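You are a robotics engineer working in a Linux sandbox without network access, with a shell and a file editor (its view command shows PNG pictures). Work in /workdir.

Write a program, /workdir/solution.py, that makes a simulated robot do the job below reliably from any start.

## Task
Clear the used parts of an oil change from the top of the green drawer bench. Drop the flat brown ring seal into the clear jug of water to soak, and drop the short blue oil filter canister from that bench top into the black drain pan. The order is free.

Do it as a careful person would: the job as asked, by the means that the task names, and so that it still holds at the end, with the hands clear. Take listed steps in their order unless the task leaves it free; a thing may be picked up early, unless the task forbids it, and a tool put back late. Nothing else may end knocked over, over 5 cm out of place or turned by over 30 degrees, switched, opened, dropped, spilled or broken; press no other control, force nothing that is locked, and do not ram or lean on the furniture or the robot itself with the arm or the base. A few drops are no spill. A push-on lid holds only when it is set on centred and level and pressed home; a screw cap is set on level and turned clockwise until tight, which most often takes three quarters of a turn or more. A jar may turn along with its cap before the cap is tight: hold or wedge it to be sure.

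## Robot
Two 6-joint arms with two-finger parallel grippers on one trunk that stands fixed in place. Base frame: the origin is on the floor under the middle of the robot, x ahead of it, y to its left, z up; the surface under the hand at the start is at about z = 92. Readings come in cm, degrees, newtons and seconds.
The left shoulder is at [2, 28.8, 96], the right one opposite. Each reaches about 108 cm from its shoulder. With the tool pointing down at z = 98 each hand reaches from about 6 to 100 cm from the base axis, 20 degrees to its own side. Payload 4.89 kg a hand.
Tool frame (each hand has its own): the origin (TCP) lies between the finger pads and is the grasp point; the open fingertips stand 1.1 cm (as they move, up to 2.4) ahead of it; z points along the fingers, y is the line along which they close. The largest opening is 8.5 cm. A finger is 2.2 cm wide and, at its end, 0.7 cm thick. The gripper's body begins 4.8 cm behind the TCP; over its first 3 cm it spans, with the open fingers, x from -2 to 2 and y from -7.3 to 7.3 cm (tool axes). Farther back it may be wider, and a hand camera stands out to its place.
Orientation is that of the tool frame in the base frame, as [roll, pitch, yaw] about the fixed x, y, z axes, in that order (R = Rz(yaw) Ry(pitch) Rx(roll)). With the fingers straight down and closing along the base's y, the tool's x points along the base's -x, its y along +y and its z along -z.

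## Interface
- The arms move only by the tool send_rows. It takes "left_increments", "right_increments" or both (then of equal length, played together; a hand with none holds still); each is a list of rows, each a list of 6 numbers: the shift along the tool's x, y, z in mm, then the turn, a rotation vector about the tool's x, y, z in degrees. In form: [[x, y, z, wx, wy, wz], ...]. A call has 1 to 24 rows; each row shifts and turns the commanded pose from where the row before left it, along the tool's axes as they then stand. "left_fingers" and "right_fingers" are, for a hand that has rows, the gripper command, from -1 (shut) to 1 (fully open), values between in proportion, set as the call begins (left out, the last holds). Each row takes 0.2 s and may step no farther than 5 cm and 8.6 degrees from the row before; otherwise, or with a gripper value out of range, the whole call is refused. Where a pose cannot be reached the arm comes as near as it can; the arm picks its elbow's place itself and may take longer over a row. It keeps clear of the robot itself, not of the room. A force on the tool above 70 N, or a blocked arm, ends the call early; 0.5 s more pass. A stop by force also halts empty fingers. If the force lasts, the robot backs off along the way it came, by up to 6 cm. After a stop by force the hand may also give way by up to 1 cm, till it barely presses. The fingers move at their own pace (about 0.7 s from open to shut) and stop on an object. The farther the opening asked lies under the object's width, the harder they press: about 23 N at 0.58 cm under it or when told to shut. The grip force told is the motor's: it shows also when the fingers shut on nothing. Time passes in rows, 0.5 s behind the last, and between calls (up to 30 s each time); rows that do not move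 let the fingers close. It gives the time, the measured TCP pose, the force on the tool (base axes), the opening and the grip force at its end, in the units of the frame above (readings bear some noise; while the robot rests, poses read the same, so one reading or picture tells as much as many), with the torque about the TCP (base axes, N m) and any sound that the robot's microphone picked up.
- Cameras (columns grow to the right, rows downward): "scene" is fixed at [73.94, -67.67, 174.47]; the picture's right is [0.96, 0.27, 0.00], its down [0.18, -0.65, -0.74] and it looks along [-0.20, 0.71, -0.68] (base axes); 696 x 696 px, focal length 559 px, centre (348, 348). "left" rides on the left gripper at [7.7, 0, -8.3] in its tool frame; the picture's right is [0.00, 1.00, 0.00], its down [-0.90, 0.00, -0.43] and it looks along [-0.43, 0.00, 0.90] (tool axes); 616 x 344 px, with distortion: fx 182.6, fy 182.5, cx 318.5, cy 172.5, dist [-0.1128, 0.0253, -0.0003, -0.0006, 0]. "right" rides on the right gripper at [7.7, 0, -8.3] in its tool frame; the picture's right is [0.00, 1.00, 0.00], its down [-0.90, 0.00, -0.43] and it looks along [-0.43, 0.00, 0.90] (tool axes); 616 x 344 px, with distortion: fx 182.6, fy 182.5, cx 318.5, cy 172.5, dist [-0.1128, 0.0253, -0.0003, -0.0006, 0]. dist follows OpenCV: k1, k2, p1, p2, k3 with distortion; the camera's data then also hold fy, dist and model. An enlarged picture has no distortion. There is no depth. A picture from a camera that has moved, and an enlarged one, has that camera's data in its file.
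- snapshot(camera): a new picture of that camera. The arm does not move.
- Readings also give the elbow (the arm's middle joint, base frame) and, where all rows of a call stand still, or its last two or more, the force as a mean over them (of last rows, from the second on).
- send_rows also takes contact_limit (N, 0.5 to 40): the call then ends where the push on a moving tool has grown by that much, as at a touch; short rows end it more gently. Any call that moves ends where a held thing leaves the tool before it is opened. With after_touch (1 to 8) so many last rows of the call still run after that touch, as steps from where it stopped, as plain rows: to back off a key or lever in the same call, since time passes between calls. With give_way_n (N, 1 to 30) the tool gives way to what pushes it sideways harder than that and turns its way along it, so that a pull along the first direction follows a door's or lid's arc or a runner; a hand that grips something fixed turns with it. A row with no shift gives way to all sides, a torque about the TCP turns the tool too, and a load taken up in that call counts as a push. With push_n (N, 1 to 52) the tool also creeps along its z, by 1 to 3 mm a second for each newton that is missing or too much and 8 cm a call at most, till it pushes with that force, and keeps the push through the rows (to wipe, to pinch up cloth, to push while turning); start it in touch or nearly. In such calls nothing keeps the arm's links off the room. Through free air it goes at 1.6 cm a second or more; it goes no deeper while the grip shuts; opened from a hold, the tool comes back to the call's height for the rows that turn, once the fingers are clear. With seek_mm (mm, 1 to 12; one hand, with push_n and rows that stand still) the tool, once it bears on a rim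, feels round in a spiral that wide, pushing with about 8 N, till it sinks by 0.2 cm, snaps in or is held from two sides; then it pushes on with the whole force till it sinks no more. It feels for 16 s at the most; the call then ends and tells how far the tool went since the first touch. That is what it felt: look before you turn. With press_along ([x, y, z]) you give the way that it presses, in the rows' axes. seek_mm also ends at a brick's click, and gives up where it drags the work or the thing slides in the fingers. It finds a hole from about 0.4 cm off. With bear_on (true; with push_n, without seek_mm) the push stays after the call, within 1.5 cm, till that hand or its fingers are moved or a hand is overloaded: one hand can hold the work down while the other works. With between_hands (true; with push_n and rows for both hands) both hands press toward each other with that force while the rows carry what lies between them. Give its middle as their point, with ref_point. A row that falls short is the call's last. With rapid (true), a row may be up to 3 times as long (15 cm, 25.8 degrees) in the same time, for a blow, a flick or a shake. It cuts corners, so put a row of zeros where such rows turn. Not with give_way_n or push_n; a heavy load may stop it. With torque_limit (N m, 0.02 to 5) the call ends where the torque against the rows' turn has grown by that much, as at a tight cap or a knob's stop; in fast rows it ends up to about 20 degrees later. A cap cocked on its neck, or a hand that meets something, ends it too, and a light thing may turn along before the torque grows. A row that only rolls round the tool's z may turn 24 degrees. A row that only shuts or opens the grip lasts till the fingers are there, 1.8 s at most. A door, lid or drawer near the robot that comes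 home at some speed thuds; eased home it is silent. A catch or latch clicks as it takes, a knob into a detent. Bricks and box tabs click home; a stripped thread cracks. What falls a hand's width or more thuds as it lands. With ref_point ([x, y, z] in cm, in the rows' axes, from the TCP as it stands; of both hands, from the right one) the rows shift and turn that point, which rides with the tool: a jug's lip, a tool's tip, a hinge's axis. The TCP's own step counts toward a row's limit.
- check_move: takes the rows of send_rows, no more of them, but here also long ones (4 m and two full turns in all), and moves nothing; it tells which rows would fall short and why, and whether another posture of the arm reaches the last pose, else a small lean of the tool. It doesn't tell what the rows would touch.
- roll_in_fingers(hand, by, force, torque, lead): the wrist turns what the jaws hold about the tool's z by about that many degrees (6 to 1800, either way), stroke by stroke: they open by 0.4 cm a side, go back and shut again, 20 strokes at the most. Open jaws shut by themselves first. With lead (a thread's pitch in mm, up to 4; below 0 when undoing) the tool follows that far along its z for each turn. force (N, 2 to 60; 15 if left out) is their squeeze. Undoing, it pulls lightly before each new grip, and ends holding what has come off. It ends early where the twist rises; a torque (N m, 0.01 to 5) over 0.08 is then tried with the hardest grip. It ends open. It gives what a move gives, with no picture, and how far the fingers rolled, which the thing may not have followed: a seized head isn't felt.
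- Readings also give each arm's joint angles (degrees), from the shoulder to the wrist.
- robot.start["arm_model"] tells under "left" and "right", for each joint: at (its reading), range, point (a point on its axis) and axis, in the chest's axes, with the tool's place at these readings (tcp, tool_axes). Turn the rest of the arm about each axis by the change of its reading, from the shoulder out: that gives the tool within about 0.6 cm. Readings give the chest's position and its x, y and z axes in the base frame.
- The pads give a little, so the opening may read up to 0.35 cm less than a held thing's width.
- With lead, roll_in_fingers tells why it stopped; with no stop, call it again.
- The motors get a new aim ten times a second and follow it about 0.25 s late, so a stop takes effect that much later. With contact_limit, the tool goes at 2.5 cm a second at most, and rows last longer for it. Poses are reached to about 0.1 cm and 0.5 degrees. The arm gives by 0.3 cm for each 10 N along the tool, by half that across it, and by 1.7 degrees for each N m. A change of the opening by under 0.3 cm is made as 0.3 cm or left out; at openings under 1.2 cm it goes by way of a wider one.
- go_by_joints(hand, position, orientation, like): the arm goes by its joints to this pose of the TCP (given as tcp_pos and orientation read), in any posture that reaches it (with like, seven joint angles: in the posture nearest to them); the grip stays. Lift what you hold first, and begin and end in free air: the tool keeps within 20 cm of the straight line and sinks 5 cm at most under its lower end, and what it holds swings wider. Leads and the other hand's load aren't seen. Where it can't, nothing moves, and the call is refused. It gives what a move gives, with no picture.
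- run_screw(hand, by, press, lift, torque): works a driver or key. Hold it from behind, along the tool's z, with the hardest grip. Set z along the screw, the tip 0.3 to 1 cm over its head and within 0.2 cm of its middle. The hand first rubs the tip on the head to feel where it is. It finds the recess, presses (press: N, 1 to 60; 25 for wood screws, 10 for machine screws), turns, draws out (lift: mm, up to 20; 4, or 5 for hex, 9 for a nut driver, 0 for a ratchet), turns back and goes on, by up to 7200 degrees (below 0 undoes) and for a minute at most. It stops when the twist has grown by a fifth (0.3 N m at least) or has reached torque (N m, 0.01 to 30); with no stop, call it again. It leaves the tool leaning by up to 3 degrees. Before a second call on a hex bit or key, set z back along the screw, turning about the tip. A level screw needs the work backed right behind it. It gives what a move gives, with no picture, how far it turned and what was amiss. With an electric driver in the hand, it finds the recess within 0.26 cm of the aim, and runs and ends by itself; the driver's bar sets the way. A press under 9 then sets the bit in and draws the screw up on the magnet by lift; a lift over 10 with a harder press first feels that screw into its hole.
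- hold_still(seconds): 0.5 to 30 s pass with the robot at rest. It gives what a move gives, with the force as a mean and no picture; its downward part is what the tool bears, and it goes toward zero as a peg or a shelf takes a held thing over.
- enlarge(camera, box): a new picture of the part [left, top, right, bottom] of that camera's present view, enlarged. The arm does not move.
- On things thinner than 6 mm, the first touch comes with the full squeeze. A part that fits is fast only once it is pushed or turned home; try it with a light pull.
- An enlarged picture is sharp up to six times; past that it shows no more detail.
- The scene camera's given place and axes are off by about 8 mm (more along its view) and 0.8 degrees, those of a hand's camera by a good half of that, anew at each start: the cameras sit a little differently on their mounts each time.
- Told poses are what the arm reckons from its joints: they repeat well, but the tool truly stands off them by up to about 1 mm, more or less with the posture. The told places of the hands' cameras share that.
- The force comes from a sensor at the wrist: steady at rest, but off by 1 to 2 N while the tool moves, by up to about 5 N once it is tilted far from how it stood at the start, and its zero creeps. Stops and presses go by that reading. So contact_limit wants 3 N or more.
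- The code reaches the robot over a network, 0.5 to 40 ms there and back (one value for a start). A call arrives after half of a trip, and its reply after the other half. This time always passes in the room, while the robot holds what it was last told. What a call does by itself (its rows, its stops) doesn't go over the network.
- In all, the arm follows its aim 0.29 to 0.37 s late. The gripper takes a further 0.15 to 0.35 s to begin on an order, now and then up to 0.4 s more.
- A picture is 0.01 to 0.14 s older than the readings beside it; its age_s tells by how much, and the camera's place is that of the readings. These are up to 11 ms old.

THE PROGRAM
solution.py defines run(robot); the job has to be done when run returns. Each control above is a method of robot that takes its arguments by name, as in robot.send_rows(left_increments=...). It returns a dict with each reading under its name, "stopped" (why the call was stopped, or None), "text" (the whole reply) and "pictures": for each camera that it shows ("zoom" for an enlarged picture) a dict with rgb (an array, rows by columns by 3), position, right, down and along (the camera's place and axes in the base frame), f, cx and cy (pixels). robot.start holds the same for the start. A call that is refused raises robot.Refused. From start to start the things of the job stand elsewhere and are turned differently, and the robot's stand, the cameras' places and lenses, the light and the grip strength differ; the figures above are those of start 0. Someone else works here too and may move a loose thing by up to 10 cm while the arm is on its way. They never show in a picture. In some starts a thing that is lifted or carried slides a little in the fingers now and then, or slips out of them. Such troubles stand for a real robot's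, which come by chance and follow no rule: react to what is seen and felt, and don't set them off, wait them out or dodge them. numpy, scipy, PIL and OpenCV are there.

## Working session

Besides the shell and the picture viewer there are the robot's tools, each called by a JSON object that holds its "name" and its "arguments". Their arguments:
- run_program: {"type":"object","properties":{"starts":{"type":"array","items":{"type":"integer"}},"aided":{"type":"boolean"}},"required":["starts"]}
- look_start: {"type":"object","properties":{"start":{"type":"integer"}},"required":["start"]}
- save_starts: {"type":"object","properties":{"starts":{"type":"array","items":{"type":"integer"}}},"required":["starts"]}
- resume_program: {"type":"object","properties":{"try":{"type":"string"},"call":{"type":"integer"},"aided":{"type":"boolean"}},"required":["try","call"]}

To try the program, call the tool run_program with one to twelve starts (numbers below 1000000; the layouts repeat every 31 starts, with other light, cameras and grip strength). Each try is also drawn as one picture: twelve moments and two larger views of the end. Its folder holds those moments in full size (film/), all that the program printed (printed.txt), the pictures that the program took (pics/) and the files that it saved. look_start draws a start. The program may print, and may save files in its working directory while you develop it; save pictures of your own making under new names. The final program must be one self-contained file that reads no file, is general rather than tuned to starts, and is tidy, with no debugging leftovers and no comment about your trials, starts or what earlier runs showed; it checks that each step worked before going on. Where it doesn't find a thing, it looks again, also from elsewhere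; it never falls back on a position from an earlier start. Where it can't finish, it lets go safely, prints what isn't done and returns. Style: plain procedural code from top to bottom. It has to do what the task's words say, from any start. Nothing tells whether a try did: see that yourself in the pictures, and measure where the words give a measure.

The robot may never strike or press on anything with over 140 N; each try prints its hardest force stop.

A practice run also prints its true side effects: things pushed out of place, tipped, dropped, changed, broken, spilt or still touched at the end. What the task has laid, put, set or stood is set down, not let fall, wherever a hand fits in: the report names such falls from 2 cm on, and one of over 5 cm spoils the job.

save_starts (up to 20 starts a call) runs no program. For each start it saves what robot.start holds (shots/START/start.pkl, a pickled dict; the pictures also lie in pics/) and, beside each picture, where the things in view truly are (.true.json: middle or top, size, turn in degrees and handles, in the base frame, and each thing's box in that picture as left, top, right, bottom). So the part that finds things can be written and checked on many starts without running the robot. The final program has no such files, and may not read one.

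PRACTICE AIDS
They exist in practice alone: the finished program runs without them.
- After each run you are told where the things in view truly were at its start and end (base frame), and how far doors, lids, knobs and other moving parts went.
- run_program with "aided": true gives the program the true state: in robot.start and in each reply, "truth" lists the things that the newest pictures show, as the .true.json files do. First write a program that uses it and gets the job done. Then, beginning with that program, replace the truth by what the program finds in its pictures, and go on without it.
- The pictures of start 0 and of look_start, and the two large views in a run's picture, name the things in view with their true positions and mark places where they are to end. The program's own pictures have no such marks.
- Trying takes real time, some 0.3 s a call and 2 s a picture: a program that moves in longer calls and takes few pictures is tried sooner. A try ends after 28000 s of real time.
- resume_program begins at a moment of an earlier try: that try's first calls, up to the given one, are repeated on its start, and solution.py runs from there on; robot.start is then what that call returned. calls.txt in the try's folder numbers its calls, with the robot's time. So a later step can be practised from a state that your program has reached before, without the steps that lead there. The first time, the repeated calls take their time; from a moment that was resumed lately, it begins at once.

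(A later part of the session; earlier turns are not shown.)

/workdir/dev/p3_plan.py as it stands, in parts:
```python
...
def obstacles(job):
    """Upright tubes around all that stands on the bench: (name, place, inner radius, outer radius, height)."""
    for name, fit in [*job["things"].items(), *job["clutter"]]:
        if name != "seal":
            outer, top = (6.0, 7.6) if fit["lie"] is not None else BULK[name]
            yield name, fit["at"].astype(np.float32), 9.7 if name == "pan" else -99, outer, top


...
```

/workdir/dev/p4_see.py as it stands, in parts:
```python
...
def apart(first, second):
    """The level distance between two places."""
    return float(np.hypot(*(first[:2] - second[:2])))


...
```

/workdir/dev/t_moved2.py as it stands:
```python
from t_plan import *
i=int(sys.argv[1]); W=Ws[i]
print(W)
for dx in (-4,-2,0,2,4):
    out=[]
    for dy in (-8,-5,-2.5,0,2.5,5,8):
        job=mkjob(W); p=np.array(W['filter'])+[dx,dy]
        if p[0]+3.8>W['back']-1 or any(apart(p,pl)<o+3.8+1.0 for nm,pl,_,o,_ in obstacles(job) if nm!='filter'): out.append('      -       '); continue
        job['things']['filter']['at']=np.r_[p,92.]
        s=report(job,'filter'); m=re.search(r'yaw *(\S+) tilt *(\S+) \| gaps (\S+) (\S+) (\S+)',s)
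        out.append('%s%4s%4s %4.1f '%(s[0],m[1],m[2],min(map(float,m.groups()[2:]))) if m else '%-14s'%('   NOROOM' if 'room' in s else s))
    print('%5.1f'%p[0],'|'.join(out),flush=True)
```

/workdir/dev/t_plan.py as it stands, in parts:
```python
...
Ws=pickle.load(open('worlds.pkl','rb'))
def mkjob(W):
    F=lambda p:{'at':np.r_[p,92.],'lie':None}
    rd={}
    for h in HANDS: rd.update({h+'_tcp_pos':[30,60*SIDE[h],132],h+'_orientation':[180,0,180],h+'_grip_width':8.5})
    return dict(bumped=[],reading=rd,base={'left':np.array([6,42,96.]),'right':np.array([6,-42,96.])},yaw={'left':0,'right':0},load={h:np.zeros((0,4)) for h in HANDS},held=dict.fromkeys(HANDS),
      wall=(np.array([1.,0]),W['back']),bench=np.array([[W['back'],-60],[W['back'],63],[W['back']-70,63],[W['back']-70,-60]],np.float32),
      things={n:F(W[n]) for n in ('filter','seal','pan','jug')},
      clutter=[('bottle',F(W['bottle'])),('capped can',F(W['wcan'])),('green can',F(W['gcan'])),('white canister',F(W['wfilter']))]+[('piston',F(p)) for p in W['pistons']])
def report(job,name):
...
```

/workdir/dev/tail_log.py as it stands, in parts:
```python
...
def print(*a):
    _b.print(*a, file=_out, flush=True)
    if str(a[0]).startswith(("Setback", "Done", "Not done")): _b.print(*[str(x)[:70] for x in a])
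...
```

```bash
cd /workdir/dev; export OMP_NUM_THREADS=1; (python3 t_moved2.py 0 > o0 &  python3 t_moved2.py 24 > o1; wait; cat o0 o1 | sed 's/np.float64//g')
```

```text
{'back': 102.9, 'jug': array([47.37321748, 51.70563325]), 'jugyaw': -23.0, 'pan': array([ 57. , -25.5]), 'filter': array([93.2, 24.4]), 'seal': array([45.5,  4.2]), 'wcan': array([78.9, 46.8]), 'gcan': array([79.21, 23.67]), 'bottle': array([ 78.71, -33.69]), 'pistons': [array([ 80.29, -10.68]), array([80.09, 34.62]), array([79.5 , 55.92]), array([80.21,  1.62])], 'wfilter': array([ 79.2, -21.5])}
 89.2 r-120 -39  2.4 |l 119  -5  0.6 |l 128  -4  0.8 |l 142  -2  0.6 |l  83 -13  0.8 |l -87   0  0.7 |l  -1  30  1.1 
 91.2 r-137 -42  2.6 |r-130 -49  1.0 |l  92 -11  0.5 |l  96  -9  0.6 |l -77   3  0.9 |l -75   2  0.8 |l 161 -41  1.6 
 93.2 r  30  50  2.2 |l 105 -11  0.4 |l 113  -8  0.7 |l 109  -8  0.9 |l -22   3  1.1 |l -18   3  0.9 |l 162 -47  1.2 
 95.2    NOROOM     |   NOROOM     |   NOROOM     |   NOROOM     |   NOROOM     |   NOROOM     |l 162 -57  0.4 
 97.2    NOROOM     |   NOROOM     |   NOROOM     |   NOROOM     |   NOROOM     |   NOROOM     |   NOROOM     
{'back': 108.0, 'jug': array([58.24905578, 20.34590578]), 'jugyaw': 178.0, 'pan': array([ 60.8, -48.1]), 'filter': array([98.9,  4.2]), 'seal': array([ 41. , -13.6]), 'wcan': array([83.9, 24.5]), 'gcan': array([84.21,  1.37]), 'bottle': array([ 83.71, -55.99]), 'pistons': [array([ 85.29, -32.98]), array([85.09, 12.32]), array([84.5 , 33.62]), array([ 85.21, -20.68])], 'wfilter': array([ 84.2, -43.8])}
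 94.9 r-101 -44  3.1 |r -97 -52  1.4 |r -93 -57  0.4 |   NOROOM     |   NOROOM     |l 153 -49  0.8 |l-179 -45  0.4 
 96.9 r-112 -41  3.2 |r-108 -47  2.0 |r-109 -47  1.0 |r-105 -57  0.6 |   NOROOM     |l 154 -55  0.4 |l -81  65  1.1 
 98.9 r-132 -39  3.4 |r-121 -46  2.7 |r-115 -52  2.3 |r  63  54  1.0 |r  52  51  0.9 |   NOROOM     |l -77  67  0.9 
100.9 r-143 -44  2.8 |r-134 -48  2.2 |r-128 -50  1.5 |r-135 -49  1.5 |r-134 -54  0.8 |   NOROOM     |   NOROOM     
102.9 r-150 -49  1.2 |r-149 -48  1.1 |r-149 -50  0.9 |   NOROOM     |   NOROOM     |   NOROOM     |   NOROOM     
```

View /workdir/runs/018_start148/film.png

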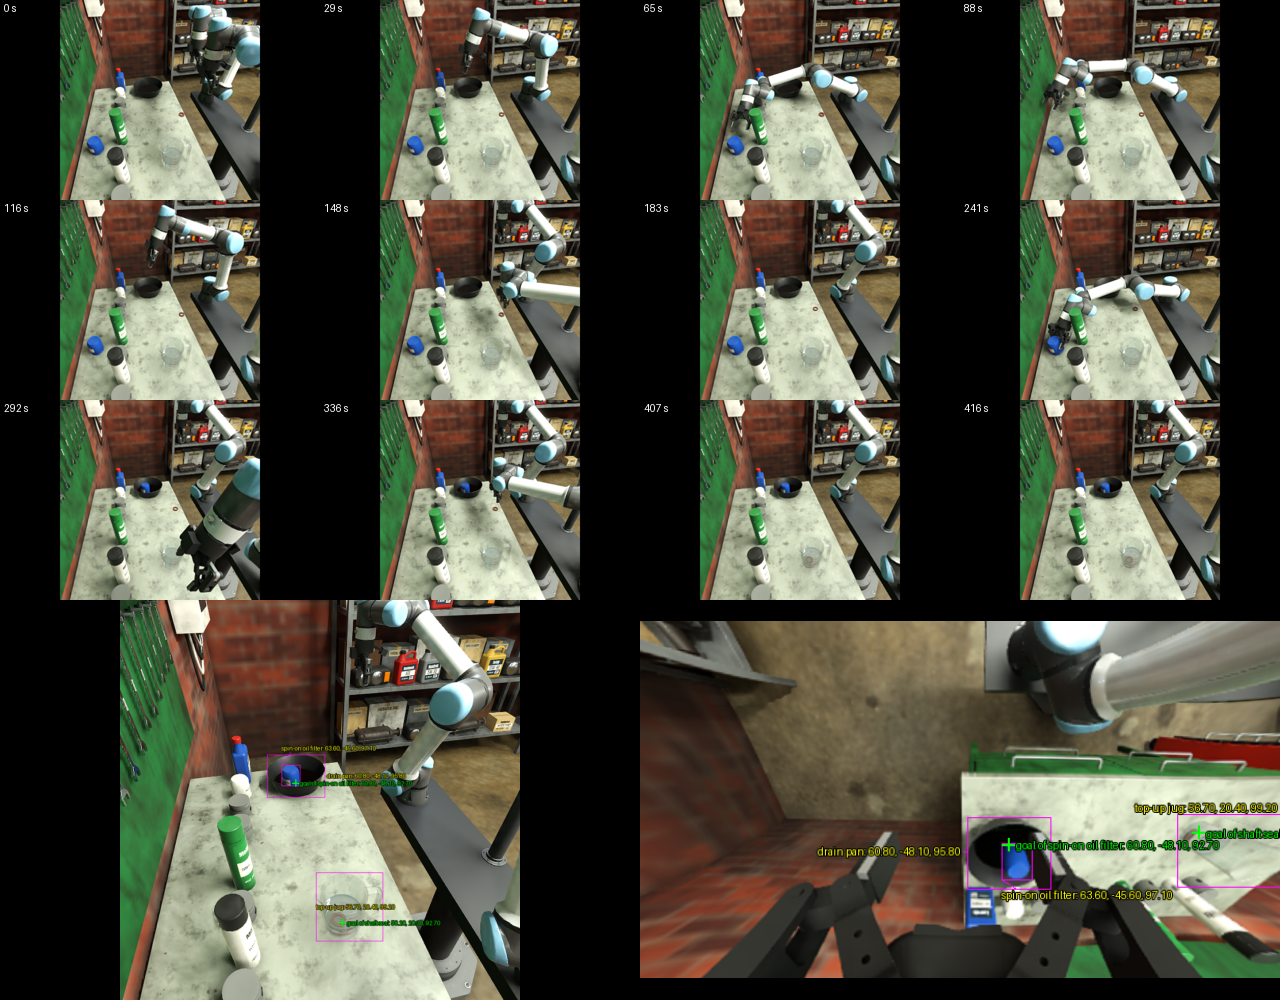

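```bash
cd /workdir/dev; export OMP_NUM_THREADS=1; cat > t_nocan.py <<'E'
from t_plan import *
cases=[(0,97.2,25.4),(0,96.9,15.7),(0,94.8,20.7),(0,98,30),(7,100.6,2.2),(21,102.8,-2.4),(24,94.8,3.9),(24,100.2,11.4),(24,102.7,8.6),(24,103,4),(24,103,12),(19,98,18),(12,98,12),(2,98,0)]
for i,x,y in cases[int(sys.argv[1])::2]:
    job=mkjob(Ws[i]); job['things']['filter']['at']=np.array([x,y,92.])
    a=report(job,'filter')
    job['clutter']=[c for c in job['clutter'] if c[0]!='green can']
    print(i,x,y,'back',Ws[i]['back'],'can',Ws[i]['gcan'],'|',a[:45],'||',report(job,'filter')[:75],flush=True)
E
(python3 t_nocan.py 0 > o0 &  python3 t_nocan.py 1 > o1; wait; sort -n o0 o1)
```

```text
0 94.8 20.7 back 102.9 can [79.21 23.67] | there is no room for a hand at the filter || l h6.2 yaw  25 tilt 21 | gaps 3.9 3.9 3.6 sl 3.1 | rel c 1.7 yaw  20 fall 0
0 96.9 15.7 back 102.9 can [79.21 23.67] | there is no room for a hand at the filter || l h6.2 yaw-170 tilt-45 | gaps 3.7 3.5 2.2 sl 3.4 | rel c 5.0 yaw-180 fall 0
0 97.2 25.4 back 102.9 can [79.21 23.67] | there is no room for a hand at the filter || l h6.2 yaw-158 tilt-46 | gaps 3.6 2.5 1.8 sl 6.0 | rel c 6.0 yaw-180 fall 0
0 98 30 back 102.9 can [79.21 23.67] | there is no room for a hand at the filter || l h6.2 yaw-149 tilt-50 | gaps 3.7 1.0 1.1 sl 8.2 | rel c10.8 yaw-180 fall 0
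2 98 0 back 97.9 can [90.11  6.97] | there is no room for a hand at the filter || there is no room for a hand at the filter
7 100.6 2.2 back 108.0 can [84.21 21.57] | there is no room for a hand at the filter || l h6.2 yaw 149 tilt-41 | gaps 3.7 3.5 3.4 sl 2.0 | rel c 5.6 yaw 100 fall 0
12 98 12 back 103.0 can [79.21 20.17] | there is no room for a hand at the filter || l h7.5 yaw   0 tilt 34 | gaps 4.6 2.8 1.2 sl 4.5 | rel c 5.6 yaw -40 fall 0
19 98 18 back 102.9 can [79.21 28.77] | there is no room for a hand at the filter || l h6.2 yaw-171 tilt-47 | gaps 3.7 2.7 1.1 sl 1.6 | rel c 6.3 yaw-180 fall 0
21 102.8 -2.4 back 108.0 can [84.21 16.07] | there is no room for a hand at the filter || there is no room for a hand at the filter
24 100.2 11.4 back 108.0 can [84.21  1.37] | there is no room for a hand at the filter || there is no room for a hand at the filter
24 102.7 8.6 back 108.0 can [84.21  1.37] | there is no room for a hand at the filter || there is no room for a hand at the filter
24 103 12 back 108.0 can [84.21  1.37] | there is no room for a hand at the filter || there is no room for a hand at the filter
24 103 4 back 108.0 can [84.21  1.37] | there is no room for a hand at the filter || there is no room for a hand at the filter
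24 94.8 3.9 back 108.0 can [84.21  1.37] | there is no room for a hand at the filter || r h7.5 yaw 184 tilt-36 | gaps 4.6 3.7 4.1 sl 1.8 | rel c 2.1 yaw 140 fall 0
```

{"name": "run_program", "arguments": {"starts": [1001,1002,1003,1004,1005,1006,1007,1008,1009,1010,1011,1012]}}

```text
start 1001: the program ran to its end; ended at 235 s after 110 calls; force stops 0; side effects: none; picture: runs/019_start1001/film.png
truly, at the start (base frame, cm): shaft seal middle [38.1, 12.0, 92.3], turned -45.0 degrees; top-up jug middle [60.2, 57.2, 99.2], turned -50.0 degrees; spin-on oil filter middle [91.0, 8.0, 96.7], turned 161.0 degrees; drain pan middle [47.0, -14.8, 95.8], turned -49.0 degrees
truly, at the end (base frame, cm): top-up jug middle [60.2, 57.2, 99.2], turned -50.0 degrees; spin-on oil filter middle [47.1, -15.1, 97.1], turned 158.0 degrees; drain pan middle [47.0, -14.8, 95.8], turned -49.0 degrees
truly, parts that move: green bench upper right drawer slides from 0 (shut) to 400 (open) mm: 0 at the start, 0 to 0 on the way, 0 at the end; green bench upper left drawer slides from 0 (shut) to 400 (open) mm: 0 at the start, 0 to 0 on the way, 0 at the end; green bench lower left drawer slides from 0 (shut) to 400 (open) mm: 0 at the start, 0 to 0 on the way, 0 at the end
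Done: the filter is in the pan.
Done: the seal is in the jug.

start 1002: the program ran to its end; ended at 234 s after 110 calls; force stops 0; side effects: none; picture: runs/019_start1002/film.png
truly, at the start (base frame, cm): shaft seal middle [65.5, 1.9, 92.3], turned -104.0 degrees; top-up jug middle [52.0, 32.1, 99.2], turned -90.0 degrees; spin-on oil filter middle [96.1, -12.4, 96.7], turned 29.0 degrees; drain pan middle [55.9, -42.1, 95.8], turned 144.0 degrees; engine piston middle [80.3, -31.5, 95.2], turned -102.0 degrees
truly, at the end (base frame, cm): top-up jug middle [52.0, 32.1, 99.2], turned -90.0 degrees; spin-on oil filter middle [58.6, -44.4, 97.1], turned -3.0 degrees; drain pan middle [55.9, -42.1, 95.8], turned 144.0 degrees
Done: the filter is in the pan.
Done: the seal is in the jug.

start 1003: the program ran to its end; ended at 241 s after 114 calls; force stops 0; side effects: none; picture: runs/019_start1003/film.png
truly, at the start (base frame, cm): shaft seal middle [47.3, 3.6, 92.3], turned 94.0 degrees; top-up jug middle [61.2, 21.5, 99.2], turned 76.0 degrees; spin-on oil filter middle [78.6, -9.2, 96.7], turned -44.0 degrees; drain pan middle [65.2, -40.5, 95.8], turned 116.0 degrees
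truly, at the end (base frame, cm): top-up jug middle [61.2, 21.5, 99.2], turned 76.0 degrees; spin-on oil filter middle [65.5, -40.7, 97.1], turned -52.0 degrees; drain pan middle [65.2, -40.5, 95.8], turned 116.0 degrees
Done: the filter is in the pan.
Done: the seal is in the jug.

start 1004: the program ran to its end; ended at 231 s after 110 calls; force stops 0; side effects: none; picture: runs/019_start1004/film.png
truly, at the start (base frame, cm): shaft seal middle [55.8, 10.9, 92.3], turned -52.0 degrees; top-up jug middle [55.6, 29.6, 99.2], turned 73.0 degrees; spin-on oil filter middle [94.7, 5.2, 96.7], turned 131.0 degrees; drain pan middle [52.1, -17.0, 95.8], turned 141.0 degrees
truly, at the end (base frame, cm): top-up jug middle [55.6, 29.6, 99.2], turned 73.0 degrees; spin-on oil filter middle [56.2, -17.4, 97.1], turned 132.0 degrees; drain pan middle [52.1, -17.0, 95.8], turned 141.0 degrees
Done: the filter is in the pan.
Done: the seal is in the jug.

start 1005: the program ran to its end; ended at 226 s after 109 calls; force stops 0; side effects: none; picture: runs/019_start1005/film.png
truly, at the start (base frame, cm): shaft seal middle [40.4, 6.6, 92.3], turned -19.0 degrees; top-up jug middle [51.2, 36.9, 99.2], turned -123.0 degrees; spin-on oil filter middle [60.0, 7.9, 96.7], turned -160.0 degrees; drain pan middle [53.2, -15.0, 95.8], turned 75.0 degrees
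truly, at the end (base frame, cm): top-up jug middle [51.2, 36.9, 99.2], turned -123.0 degrees; spin-on oil filter middle [53.6, -15.2, 97.1], turned -165.0 degrees; drain pan middle [53.2, -15.0, 95.8], turned 75.0 degrees
Done: the filter is in the pan.
Done: the seal is in the jug.

start 1006: the program ran to its end; ended at 229 s after 109 calls; force stops 0; side effects: none; picture: runs/019_start1006/film.png
truly, at the start (base frame, cm): shaft seal middle [42.1, -6.9, 92.3], turned -18.0 degrees; top-up jug middle [64.1, 47.8, 99.2], turned 12.0 degrees; spin-on oil filter middle [75.2, 0.6, 96.7], turned 61.0 degrees; drain pan middle [60.0, -37.9, 95.8], turned 57.0 degrees
truly, at the end (base frame, cm): top-up jug middle [64.1, 47.8, 99.2], turned 12.0 degrees; spin-on oil filter middle [60.2, -38.1, 97.1], turned 61.0 degrees; drain pan middle [60.0, -37.9, 95.8], turned 57.0 degrees
truly, parts that move: green bench upper right drawer slides from 0 (shut) to 400 (open) mm: 0 at the start, 0 to 0 on the way, 0 at the end; green bench lower right drawer slides from 0 (shut) to 400 (open) mm: 0 at the start, 0 to 0 on the way, 0 at the end; green bench upper left drawer slides from 0 (shut) to 400 (open) mm: 0 at the start, 0 to 0 on the way, 0 at the end; green bench lower left drawer slides from 0 (shut) to 400 (open) mm: 0 at the start, 0 to 0 on the way, 0 at the end
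Done: the filter is in the pan.
Done: the seal is in the jug.

start 1007: the program ran to its end; ended at 228 s after 114 calls; force stops 0; side effects: none; picture: runs/019_start1007/film.png
truly, at the start (base frame, cm): shaft seal middle [60.8, 4.0, 92.3], turned -176.0 degrees; top-up jug middle [43.2, 35.4, 99.2], turned 15.0 degrees; spin-on oil filter middle [76.9, -5.6, 96.7], turned -103.0 degrees; drain pan middle [56.6, -34.9, 95.8], turned -116.0 degrees; white grease can middle [78.9, 27.7, 103.7], turned -83.0 degrees; contact spray can middle [79.2, 4.6, 104.7], turned -104.0 degrees
truly, at the end (base frame, cm): top-up jug middle [43.2, 35.4, 99.2], turned 15.0 degrees; spin-on oil filter middle [56.8, -35.1, 97.1], turned -102.0 degrees; drain pan middle [56.6, -34.9, 95.8], turned -116.0 degrees
truly, parts that move: green bench upper right drawer slides from 0 (shut) to 400 (open) mm: 0 at the start, 0 to 0 on the way, 0 at the end; green bench lower right drawer slides from 0 (shut) to 400 (open) mm: 0 at the start, 0 to 0 on the way, 0 at the end; green bench upper left drawer slides from 0 (shut) to 400 (open) mm: 0 at the start, 0 to 0 on the way, 0 at the end
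Done: the filter is in the pan.
Done: the seal is in the jug.

start 1008: the program ran to its end; ended at 288 s after 142 calls; force stops 0; side effects: none; picture: runs/019_start1008/film.png
truly, at the start (base frame, cm): shaft seal middle [40.5, 2.3, 92.3], turned 88.0 degrees; top-up jug middle [54.4, 41.0, 99.2], turned -162.0 degrees; spin-on oil filter middle [79.9, 2.7, 96.7], turned 16.0 degrees; drain pan middle [68.1, -19.9, 95.8], turned 62.0 degrees
truly, at the end (base frame, cm): top-up jug middle [54.4, 41.0, 99.2], turned -162.0 degrees; spin-on oil filter middle [68.4, -20.1, 97.1], turned 16.0 degrees; drain pan middle [68.1, -19.9, 95.8], turned 62.0 degrees
truly, parts that move: green bench upper left drawer slides from 0 (shut) to 400 (open) mm: 0 at the start, 0 to 0 on the way, 0 at the end; green bench upper right drawer slides from 0 (shut) to 400 (open) mm: 0 at the start, 0 to 0 on the way, 0 at the end; green bench lower left drawer slides from 0 (shut) to 400 (open) mm: 0 at the start, 0 to 0 on the way, 0 at the end
Setback: the seal is not between the fingers
Done: the filter is in the pan.
Done: the seal is in the jug.

start 1009: the program ran to its end; ended at 300 s after 145 calls; force stops 0; side effects: none; picture: runs/019_start1009/film.png
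truly, at the start (base frame, cm): shaft seal middle [38.9, 21.5, 92.3], turned 128.0 degrees; top-up jug middle [53.0, 30.9, 99.2], turned -105.0 degrees; spin-on oil filter middle [71.4, -3.0, 96.7], turned 96.0 degrees; drain pan middle [54.2, -46.9, 95.8], turned 11.0 degrees
truly, at the end (base frame, cm): top-up jug middle [53.0, 30.9, 99.2], turned -105.0 degrees; spin-on oil filter middle [57.8, -46.9, 97.1], turned 87.0 degrees; drain pan middle [54.2, -46.9, 95.8], turned 11.0 degrees
truly, parts that move: green bench upper left drawer slides from 0 (shut) to 400 (open) mm: 0 at the start, 0 to 0 on the way, 0 at the end; green bench lower left drawer slides from 0 (shut) to 400 (open) mm: 0 at the start, 0 to 0 on the way, 0 at the end
Setback: the seal is no longer where it was
Done: the filter is in the pan.
Done: the seal is in the jug.

start 1010: the program ran to its end; ended at 241 s after 114 calls; force stops 0; side effects: none; picture: runs/019_start1010/film.png
truly, at the start (base frame, cm): shaft seal middle [55.4, 12.5, 92.3], turned -52.0 degrees; top-up jug middle [65.9, 40.3, 99.2], turned -96.0 degrees; spin-on oil filter middle [65.3, 19.2, 96.7], turned 34.0 degrees; drain pan middle [50.9, -16.5, 95.8], turned -179.0 degrees
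truly, at the end (base frame, cm): top-up jug middle [65.9, 40.3, 99.2], turned -96.0 degrees; spin-on oil filter middle [53.7, -14.4, 97.1], turned 19.0 degrees; drain pan middle [50.9, -16.5, 95.8], turned -179.0 degrees
Done: the filter is in the pan.
Done: the seal is in the jug.

start 1011: the program ran to its end; ended at 219 s after 109 calls; force stops 0; side effects: none; picture: runs/019_start1011/film.png
truly, at the start (base frame, cm): shaft seal middle [41.1, 35.3, 92.3], turned 54.0 degrees; top-up jug middle [57.1, 54.0, 99.2], turned 55.0 degrees; spin-on oil filter middle [95.8, 10.2, 96.7], turned -37.0 degrees; drain pan middle [52.1, -12.3, 95.8], turned -70.0 degrees
truly, at the end (base frame, cm): top-up jug middle [57.1, 54.0, 99.2], turned 55.0 degrees; spin-on oil filter middle [55.0, -10.4, 97.1], turned -35.0 degrees; drain pan middle [52.1, -12.3, 95.8], turned -70.0 degrees
truly, parts that move: green bench upper left drawer slides from 0 (shut) to 400 (open) mm: 0 at the start, 0 to 0 on the way, 0 at the end; green bench lower left drawer slides from 0 (shut) to 400 (open) mm: 0 at the start, 0 to 0 on the way, 0 at the end
Done: the filter is in the pan.
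Done: the seal is in the jug.

start 1012: the program ran to its end; ended at 228 s after 108 calls; force stops 0; side effects: none; picture: runs/019_start1012/film.png
truly, at the start (base frame, cm): shaft seal middle [31.6, 25.5, 92.3], turned 30.0 degrees; top-up jug middle [56.2, 15.3, 99.2], turned 141.0 degrees; spin-on oil filter middle [91.8, -3.0, 96.7], turned 63.0 degrees; drain pan middle [47.4, -32.4, 95.8], turned -145.0 degrees; contact spray can middle [74.2, 18.1, 104.7], turned -104.0 degrees; white grease can middle [73.9, 41.2, 103.7], turned -83.0 degrees; engine piston middle [75.1, 29.0, 95.2], turned -99.0 degrees
truly, at the end (base frame, cm): top-up jug middle [56.2, 15.3, 99.2], turned 141.0 degrees; spin-on oil filter middle [47.8, -32.1, 97.1], turned 56.0 degrees; drain pan middle [47.4, -32.4, 95.8], turned -145.0 degrees
truly, parts that move: green bench upper left drawer slides from 0 (shut) to 400 (open) mm: 0 at the start, 0 to 0 on the way, 0 at the end; green bench lower left drawer slides from 0 (shut) to 400 (open) mm: 0 at the start, 0 to 0 on the way, 0 at the end
Done: the filter is in the pan.
Done: the seal is in the jug.
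```

```bash
cd /workdir/dev; cat > t_sheet.py <<'E'
import sys,glob,os
from PIL import Image,ImageDraw
ds=[d for p in sys.argv[1:] for d in sorted(glob.glob('/workdir/runs/%s_start*'%p))]
C=6; W,H=210,190
S=Image.new('RGB',(C*W,((len(ds)+C-1)//C)*H))
for k,d in enumerate(ds):
    im=Image.open(sorted(glob.glob(d+'/pics/*_zoom.png'))[-1]).convert('RGB'); w,h=im.size
    s=int(h*0.42); im=im.crop((w//2-int(s*W/H),h//2-s,w//2+int(s*W/H),h//2+s)).resize((W,H))
    ImageDraw.Draw(im).text((3,3),os.path.basename(d),fill=(255,0,0)); S.paste(im,(k%C*W,k//C*H))
S.save('/workdir/dev/a.png')
E
python3 t_sheet.py 018 019
```

```text
(no output)
```

View /workdir/dev/a.png

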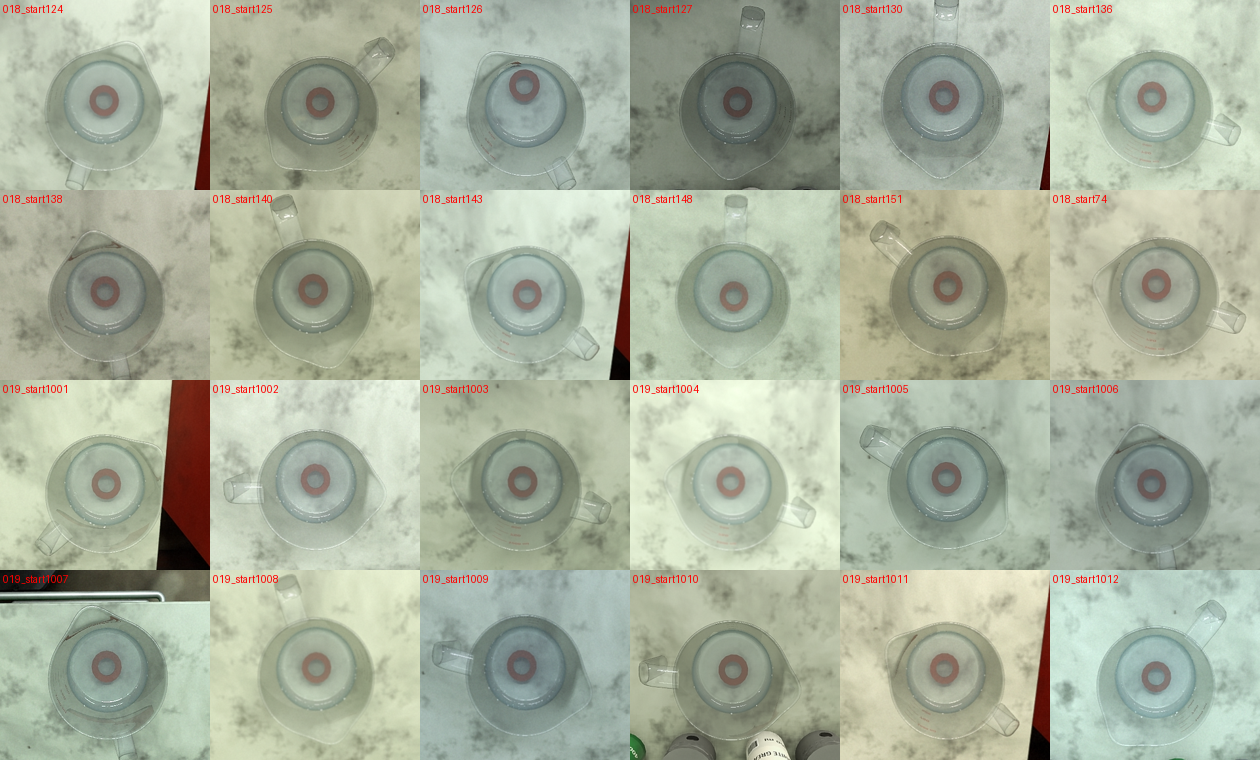

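```bash
cd /workdir/runs; grep -l "slipped" */printed.txt | while read f; do d=$(dirname $f); echo "== $d: $(grep -c 'filter slipped' $f) filter, $(grep -c 'seal slipped' $f) seal"; done; for d in $(grep -l "filter slipped" */printed.txt | xargs -n1 dirname); do echo "=== $d"; grep -B5 -A6 "filter slipped" $d/dev.txt | grep -vE "^    (jug|pan|seal|clutter)" | cut -c1-170; done
```

```text
== 008_start0: 2 filter, 4 seal
== 009_start1: 1 filter, 1 seal
== 009_start24: 1 filter, 0 seal
== 011_start13: 1 filter, 0 seal
== 011_start44: 1 filter, 0 seal
== 012_start82: 1 filter, 0 seal
== 013_start77: 1 filter, 0 seal
== 018_start138: 0 filter, 2 seal
=== 008_start0
=== 009_start1
LOOK 12 right filter moved 0.22 [73.76 10.36] lie None s0.75 q0.80
  fingers right 0 -> 7.39 force 38.3 [-0.5, 0.8, 0.8]
  move t=74.3 right [ 73.99   9.09 101.51  11.1   -0.7   -0.1 ] off [ 0.01  0.08 -0.07] w 7.39 F [-0.2, 0.9, -2.8] 
  move t=76.7 right [ 73.42   4.79 103.91   9.8   -0.6    0.3 ] off [15.64 44.68 -7.27] w 0.0 F [0.7, -0.9, 5.8] stopped in row 6 (right hand): the held thing left the to
  fingers right 0 -> 0.0 force 29.2 [0.5, -1.4, 6.4]
Setback: the filter slipped out of the fingers
  move t=79.9 right [ 72.79   4.35 104.91   9.3   -0.7    0.2 ] off [ 42.79  64.35 -27.09] w 0.0 F [-0.2, 0.5, 1.7] stopped in row 4 (right hand): the held thing left the
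  fingers right 8.5 -> 8.48 force 0.0 [0.0, 0.6, -0.2]
SURVEY 20 t=132 wall 107.8 {'left': [0.23, -0.31, -0.31], 'right': [-0.05, -0.11, -0.67]}
    filter [73.47  7.94] lie None s4.26 q1.00
=== 009_start24
LOOK 14 right pan the pan is no longer where it was
Setback: the pan is no longer where it was
  SOUND t=94.4 heard: thud
  move t=94.4 right [  68.29   -4.62  107.92 -114.9   -56.9    -0.33] off [ -3.71 -10.62   0.56] w 3.19 F [1.4, -0.6, 0.1] stopped in row 9 (right hand): the held thing l
  fingers right 0 -> 0.0 force 27.2 [1.3, -0.5, 0.8]
Setback: the filter slipped out of the fingers
  fingers right 8.5 -> 8.51 force 0.1 [-0.5, 0.4, 0.1]
SURVEY 22 t=146 wall 108.8 {'left': [-0.16, -0.25, -0.2], 'right': [-0.25, 0.17, -0.08]}
    filter [65.28 -8.65] lie None s5.29 q1.00
=== 011_start13
LOOK 42 left filter moved 0.33 [57.62  2.52] lie 92 s0.33 q0.57
  fingers left 0 -> 7.68 force 25.5 [0.1, 0.0, 3.6]
  move t=247.0 left [ 57.34   3.52  98.28 -88.08   3.2    0.4 ] off [-0.04 -0.09 -0.08] w 7.68 F [0.1, -0.1, -2.7] 
  move t=249.3 left [ 57.73   7.66 102.97 -95.78   3.2    0.3 ] off [ 4.23 23.05 -4.99] w 3.99 F [0.4, -0.5, -0.2] stopped in row 8 (left hand): the held thing left the t
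  fingers left 0 -> 0.0 force 21.3 [0.4, -0.7, 0.3]
Setback: the filter slipped out of the fingers
  fingers left 8.5 -> 8.51 force 0.0 [0.3, -0.5, -0.1]
SURVEY 50 t=301 wall 98.2 {'left': [0.34, -0.5, -0.45], 'right': [0.7, -0.53, -0.39]}
    filter [57.11  8.35] lie 84 s2.83 q0.91
=== 011_start44
LOOK 42 right filter moved 0.27 [66.74  2.27] lie 8 s0.50 q0.66
  fingers right 0 -> 7.34 force 30.6 [0.9, -0.1, -0.2]
  move t=248.4 right [65.82  2.14 98.15  7.83  4.8   0.4 ] off [ 0.05  0.02 -0.01] w 7.34 F [0.6, -0.1, -2.1] 
  move t=250.9 right [ 64.16   2.13 107.58  18.79   5.    -0.1 ] off [10.89 17.57 -0.18] w 2.58 F [0.9, -0.3, 0.7] stopped in row 9 (right hand): the held thing left the 
  fingers right 0 -> 0.0 force 24.8 [0.8, 0.4, 0.8]
Setback: the filter slipped out of the fingers
  fingers right 8.5 -> 8.53 force 0.1 [-0.1, 0.5, 0.4]
SURVEY 50 t=304 wall 98.2 {'left': [0.06, -0.14, 0.56], 'right': [-0.27, 0.08, -0.2]}
=== 012_start82
LOOK 14 right filter moved 0.25 [84.74 -7.4 ] lie None s0.32 q0.57
  fingers right 0 -> 7.4 force 30.0 [0.4, 0.1, -0.4]
  move t=81.2 right [ 85.82  -7.11 100.22  -6.48   6.8    0.2 ] off [-0.    0.07 -0.01] w 7.4 F [0.0, -0.1, -3.4] 
  move t=83.4 right [ 84.73 -10.14 105.74  -3.89   6.7    0.1 ] off [37.18 22.24 -4.09] w 0.97 F [0.4, 0.1, -1.2] stopped in row 6 (right hand): the held thing left the t
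  fingers right 0 -> 0.0 force 24.2 [0.4, -0.5, -0.8]
Setback: the filter slipped out of the fingers
  fingers right 8.5 -> 8.48 force 0.1 [2.2, 0.7, -0.7]
SURVEY 22 t=135 wall 98.2 {'left': [-0.53, 0.06, -0.05], 'right': [-0.36, -0.2, 0.67]}
    filter [85.23 -8.18] lie None s2.85 q1.00
=== 013_start77
LOOK 12 right filter moved 0.21 [76.87 -5.05] lie None s0.24 q0.55
  fingers right 0 -> 7.36 force 25.1 [-0.7, -1.0, 1.6]
  move t=69.8 right [ 76.8   -6.55 100.3   64.4   19.8   -0.  ] off [ 0.01 -0.02 -0.05] w 7.31 F [-0.5, 0.0, -1.7] 
  move t=72.4 right [ 69.05 -11.39 106.14  67.1   20.     0.  ] off [12.02 23.54 -3.81] w 4.99 F [-0.2, 0.1, 1.2] stopped in row 9 (right hand): the held thing left the t
  fingers right 0 -> 0.0 force 19.7 [-0.2, 0.3, 0.4]
Setback: the filter slipped out of the fingers
  fingers right 8.5 -> 8.51 force 0.0 [-0.3, 0.1, 0.0]
SURVEY 20 t=118 wall 104.2 {'left': [0.68, -0.17, -0.95], 'right': [-1.03, -0.17, 0.39]}
    filter [73.8 -8.1] lie None s4.70 q0.94grep: 008_start0/dev.txt: No such file or directory
```

```bash
cd /workdir/dev; export OMP_NUM_THREADS=1; cat > t_nocan.py <<'E'
from t_plan import *
rng=np.random.default_rng(int(sys.argv[1])); n=0; tot=0
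far=[i for i in range(31) if Ws[i]['filter'][0]>86]
if sys.argv[1]=='0': print(far)
while tot<130:
    i=rng.choice(far); W=Ws[i]; job=mkjob(W); a=rng.uniform(0,2*np.pi); p=np.array(W['filter'])+rng.uniform(4,10)*np.array([np.cos(a),np.sin(a)])
    if p[0]+3.8>W['back']-1 or any(apart(p,pl)<o+3.8+1.5 for nm,pl,_,o,_ in obstacles(job) if nm!='filter'): continue
    tot+=1; job['things']['filter']['at']=np.r_[p,92.]
    if 'room' not in report(job,'filter'): continue
    full=job['clutter']; out=[]
    for gone in (['green can'],['capped can'],['green can','capped can','piston']):
        job['clutter']=[c for c in full if c[0] not in gone]; s=report(job,'filter'); out.append('NO' if 'room' in s else s[:42])
    print(i,p.round(1),'back',W['back'],out,flush=True)
E
(timeout 560 python3 t_nocan.py 0 > o0 &  timeout 560 python3 t_nocan.py 1 > o1; wait; sort -n o0 o1)
```

```text
0 [94.3 17.3] back 102.9 ['l h6.2 yaw   1 tilt 18 | gaps 3.9 3.8 3.5 ', 'l h7.6 yaw 116 tilt-50 | gaps 1.9 1.9 1.3 ', 'l h6.2 yaw -19 tilt 17 | gaps 3.9 3.8 3.6 ']
0 [94.4 19.4] back 102.9 ['l h6.2 yaw  18 tilt 18 | gaps 3.9 3.9 3.5 ', 'l h7.6 yaw 121 tilt-45 | gaps 2.0 2.1 1.5 ', 'l h6.2 yaw   0 tilt 20 | gaps 3.9 4.0 3.5 ']
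0 [94.7 20.5] back 102.9 ['l h6.2 yaw  26 tilt 20 | gaps 3.9 3.9 3.2 ', 'l h7.3 yaw 126 tilt-44 | gaps 1.7 2.2 1.9 ', 'l h6.2 yaw   0 tilt 20 | gaps 3.9 3.8 3.2 ']
0 [96.  30.1] back 102.9 ['l h6.2 yaw-141 tilt-48 | gaps 3.7 2.5 2.8 ', 'l h6.9 yaw -25 tilt 28 | gaps 3.7 2.9 3.0 ', 'l h6.2 yaw  -3 tilt 27 | gaps 3.7 3.8 3.1 ']
0 [96.1 32.8] back 102.9 ['l h6.4 yaw-134 tilt-52 | gaps 3.8 1.8 2.4 ', 'l h7.3 yaw -15 tilt 22 | gaps 4.0 2.8 2.9 ', 'l h6.2 yaw-163 tilt-43 | gaps 3.7 3.9 3.0 ']
0 [96.4 21.3] back 102.9 ['l h6.2 yaw-163 tilt-43 | gaps 3.6 3.7 2.6 ', 'l h6.6 yaw 139 tilt-49 | gaps 1.5 1.4 2.2 ', 'l h6.2 yaw-170 tilt-45 | gaps 3.7 3.9 2.6 ']
0 [96.6 21. ] back 102.9 ['l h6.2 yaw-168 tilt-44 | gaps 3.6 3.7 2.5 ', 'l h6.2 yaw 138 tilt-48 | gaps 1.6 1.3 2.1 ', 'l h6.2 yaw-170 tilt-45 | gaps 3.7 3.8 2.5 ']
0 [96.7 20.6] back 102.9 ['l h6.2 yaw-168 tilt-44 | gaps 3.6 3.5 2.3 ', 'l h6.6 yaw 137 tilt-49 | gaps 1.4 1.1 1.4 ', 'l h6.2 yaw-170 tilt-45 | gaps 3.6 3.8 2.3 ']
0 [96.7 27.5] back 102.9 ['l h6.2 yaw-150 tilt-46 | gaps 4.0 2.5 2.4 ', 'l h7.2 yaw -26 tilt 35 | gaps 2.6 1.9 2.4 ', 'l h6.2 yaw-165 tilt-44 | gaps 3.6 3.6 2.4 ']
0 [96.8 19. ] back 102.9 ['l h6.2 yaw-166 tilt-44 | gaps 3.7 3.5 2.2 ', 'l h6.3 yaw 134 tilt-52 | gaps 1.0 1.0 1.6 ', 'l h6.2 yaw-171 tilt-45 | gaps 3.6 3.8 2.2 ']
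0 [97.3 26.3] back 102.9 ['l h6.2 yaw-156 tilt-47 | gaps 3.7 2.3 1.8 ', 'l h6.3 yaw 152 tilt-41 | gaps 2.1 1.8 1.8 ', 'l h6.2 yaw-166 tilt-44 | gaps 3.6 3.0 1.8 ']
0 [97.5 16.2] back 102.9 ['l h6.2 yaw-172 tilt-45 | gaps 3.6 3.1 1.5 ', 'NO', 'l h6.2 yaw-173 tilt-46 | gaps 3.7 3.3 1.5 ']
0 [97.6 20.5] back 102.9 ['l h6.2 yaw-170 tilt-45 | gaps 3.7 2.9 1.4 ', 'l h6.2 yaw 141 tilt-53 | gaps 1.0 0.8 1.2 ', 'l h6.2 yaw-170 tilt-46 | gaps 3.6 3.0 1.4 ']
0 [97.8 23.7] back 102.9 ['l h6.2 yaw-164 tilt-46 | gaps 3.7 2.4 1.3 ', 'l h6.4 yaw 148 tilt-47 | gaps 1.8 1.0 1.3 ', 'l h6.2 yaw-168 tilt-45 | gaps 3.6 2.7 1.3 ']
0 [97.9 29.6] back 102.9 ['l h6.2 yaw-149 tilt-50 | gaps 3.7 1.2 1.1 ', 'l h6.2 yaw 164 tilt-43 | gaps 3.2 2.1 1.1 ', 'l h6.2 yaw-164 tilt-46 | gaps 3.7 2.2 1.1 ']
0 [98.  32.2] back 102.9 ['l h6.2 yaw-142 tilt-52 | gaps 4.1 0.7 0.9 ', 'l h6.9 yaw  -9 tilt 32 | gaps 4.1 2.2 1.1 ', 'l h6.2 yaw-163 tilt-44 | gaps 3.7 2.2 1.1 ']
0 [98.1 19.6] back 102.9 ['l h6.2 yaw-170 tilt-46 | gaps 3.6 2.5 1.0 ', 'l h6.2 yaw 139 tilt-53 | gaps 0.9 0.3 0.6 ', 'l h6.2 yaw-170 tilt-46 | gaps 3.6 2.5 1.0 ']
[0, 2, 4, 7, 9, 10, 12, 19, 20, 21, 24, 26]
7 [100.7   1. ] back 108.0 ['l h6.2 yaw 149 tilt-44 | gaps 3.6 3.5 3.5 ', 'NO', 'l h6.2 yaw 149 tilt-43 | gaps 3.6 3.4 3.5 ']
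7 [102.2  -5.9] back 108.0 ['l h7.0 yaw 144 tilt-59 | gaps 3.4 1.1 1.9 ', 'NO', 'l h6.2 yaw -18 tilt 66 | gaps 4.1 2.7 1.9 ']
7 [102.7  -0.3] back 108.0 ['l h7.5 yaw-181 tilt-54 | gaps 4.4 2.1 1.4 ', 'NO', 'l h6.2 yaw  -6 tilt 61 | gaps 3.9 3.1 1.4 ']
7 [103.   -8.8] back 108.0 ['NO', 'NO', 'NO']
7 [103.2  -2.8] back 108.0 ['l h6.2 yaw 149 tilt-53 | gaps 3.6 1.0 1.0 ', 'NO', 'l h6.2 yaw -11 tilt 66 | gaps 4.2 2.2 1.0 ']
7 [99.6  6.1] back 108.0 ['l h6.2 yaw-179 tilt-36 | gaps 3.6 4.0 3.2 ', 'NO', 'l h6.2 yaw-172 tilt-40 | gaps 3.6 4.9 3.4 ']
9 [94.8 16.5] back 103.0 ['l h6.2 yaw   0 tilt 20 | gaps 3.9 3.7 3.8 ', 'l h7.4 yaw 113 tilt-58 | gaps 1.9 1.1 1.2 ', 'l h6.2 yaw   0 tilt 20 | gaps 3.9 3.7 3.9 ']
9 [95. 17.] back 103.0 ['l h6.2 yaw   3 tilt 22 | gaps 3.8 3.8 3.7 ', 'l h7.5 yaw 116 tilt-57 | gaps 1.9 1.1 1.1 ', 'l h6.2 yaw -18 tilt 21 | gaps 3.8 3.8 3.9 ']
12 [96.7 13.6] back 103.0 ['l h7.0 yaw   3 tilt 29 | gaps 4.5 3.6 2.5 ', 'l h6.2 yaw 129 tilt-54 | gaps 1.2 0.9 1.7 ', 'l h6.5 yaw   8 tilt 29 | gaps 4.0 3.4 2.5 ']
19 [97.9 18.9] back 102.9 ['l h6.2 yaw-170 tilt-48 | gaps 3.7 2.6 1.1 ', 'NO', 'l h6.2 yaw-170 tilt-46 | gaps 3.6 2.7 1.1 ']
19 [98.  16.9] back 102.9 ['l h6.2 yaw-171 tilt-46 | gaps 3.6 2.7 1.0 ', 'NO', 'l h6.2 yaw-171 tilt-46 | gaps 3.6 2.7 1.0 ']
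21 [102.6   1.6] back 108.0 ['NO', 'NO', 'NO']
24 [100.2  11.4] back 108.0 ['NO', 'left relay', 'l h6.2 yaw -46 tilt 60 | gaps 3.5 3.1 2.9 ']
24 [101.9  13.4] back 108.0 ['NO', 'left relay', 'l h6.4 yaw 150 tilt-49 | gaps 3.4 2.2 2.2 ']
24 [102.2  13.3] back 108.0 ['NO', 'l h6.3 yaw -25 tilt 42 | gaps 3.7 2.2 1.9 ', 'l h6.2 yaw -39 tilt 60 | gaps 3.3 1.4 1.7 ']
24 [93.   0.7] back 108.0 ['r h6.2 yaw-140 tilt-25 | gaps 3.8 4.1 3.3 ', 'NO', 'r h6.2 yaw-140 tilt-25 | gaps 3.8 7.8 3.9 ']
24 [93.   1.9] back 108.0 ['r h6.2 yaw-119 tilt-31 | gaps 3.7 3.8 3.8 ', 'NO', 'r h6.2 yaw-132 tilt-28 | gaps 3.7 7.8 3.9 ']
24 [93.1  2.8] back 108.0 ['r h7.6 yaw 176 tilt-33 | gaps 4.8 3.7 3.7 ', 'l h7.4 yaw -91 tilt 70 | gaps 1.1 0.4 0.9 ', 'r h6.2 yaw-130 tilt-30 | gaps 3.7 7.8 3.9 ']
24 [94.6  2. ] back 108.0 ['r h6.2 yaw-133 tilt-31 | gaps 3.7 4.0 3.3 ', 'l h7.5 yaw -86 tilt 65 | gaps 2.9 0.8 1.0 ', 'r h6.2 yaw-133 tilt-32 | gaps 3.7 7.6 3.9 ']
24 [95.2  7.3] back 108.0 ['r h7.6 yaw  14 tilt 40 | gaps 4.6 3.0 3.4 ', 'left relay', 'r h6.2 yaw-140 tilt-40 | gaps 3.7 7.8 3.7 ']
24 [98.4  8.4] back 108.0 ['r h7.6 yaw-143 tilt-48 | gaps 4.5 3.2 3.7 ', 'l h6.4 yaw -57 tilt 43 | gaps 3.7 3.2 3.3 ', 'r h6.2 yaw-140 tilt-55 | gaps 3.7 5.2 3.5 ']
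24 [98.6  9.1] back 108.0 ['r h7.6 yaw-143 tilt-48 | gaps 4.5 3.1 3.6 ', 'l h7.0 yaw -54 tilt 45 | gaps 4.1 3.4 2.4 ', 'r h6.2 yaw-137 tilt-59 | gaps 3.8 4.8 3.6 ']
```

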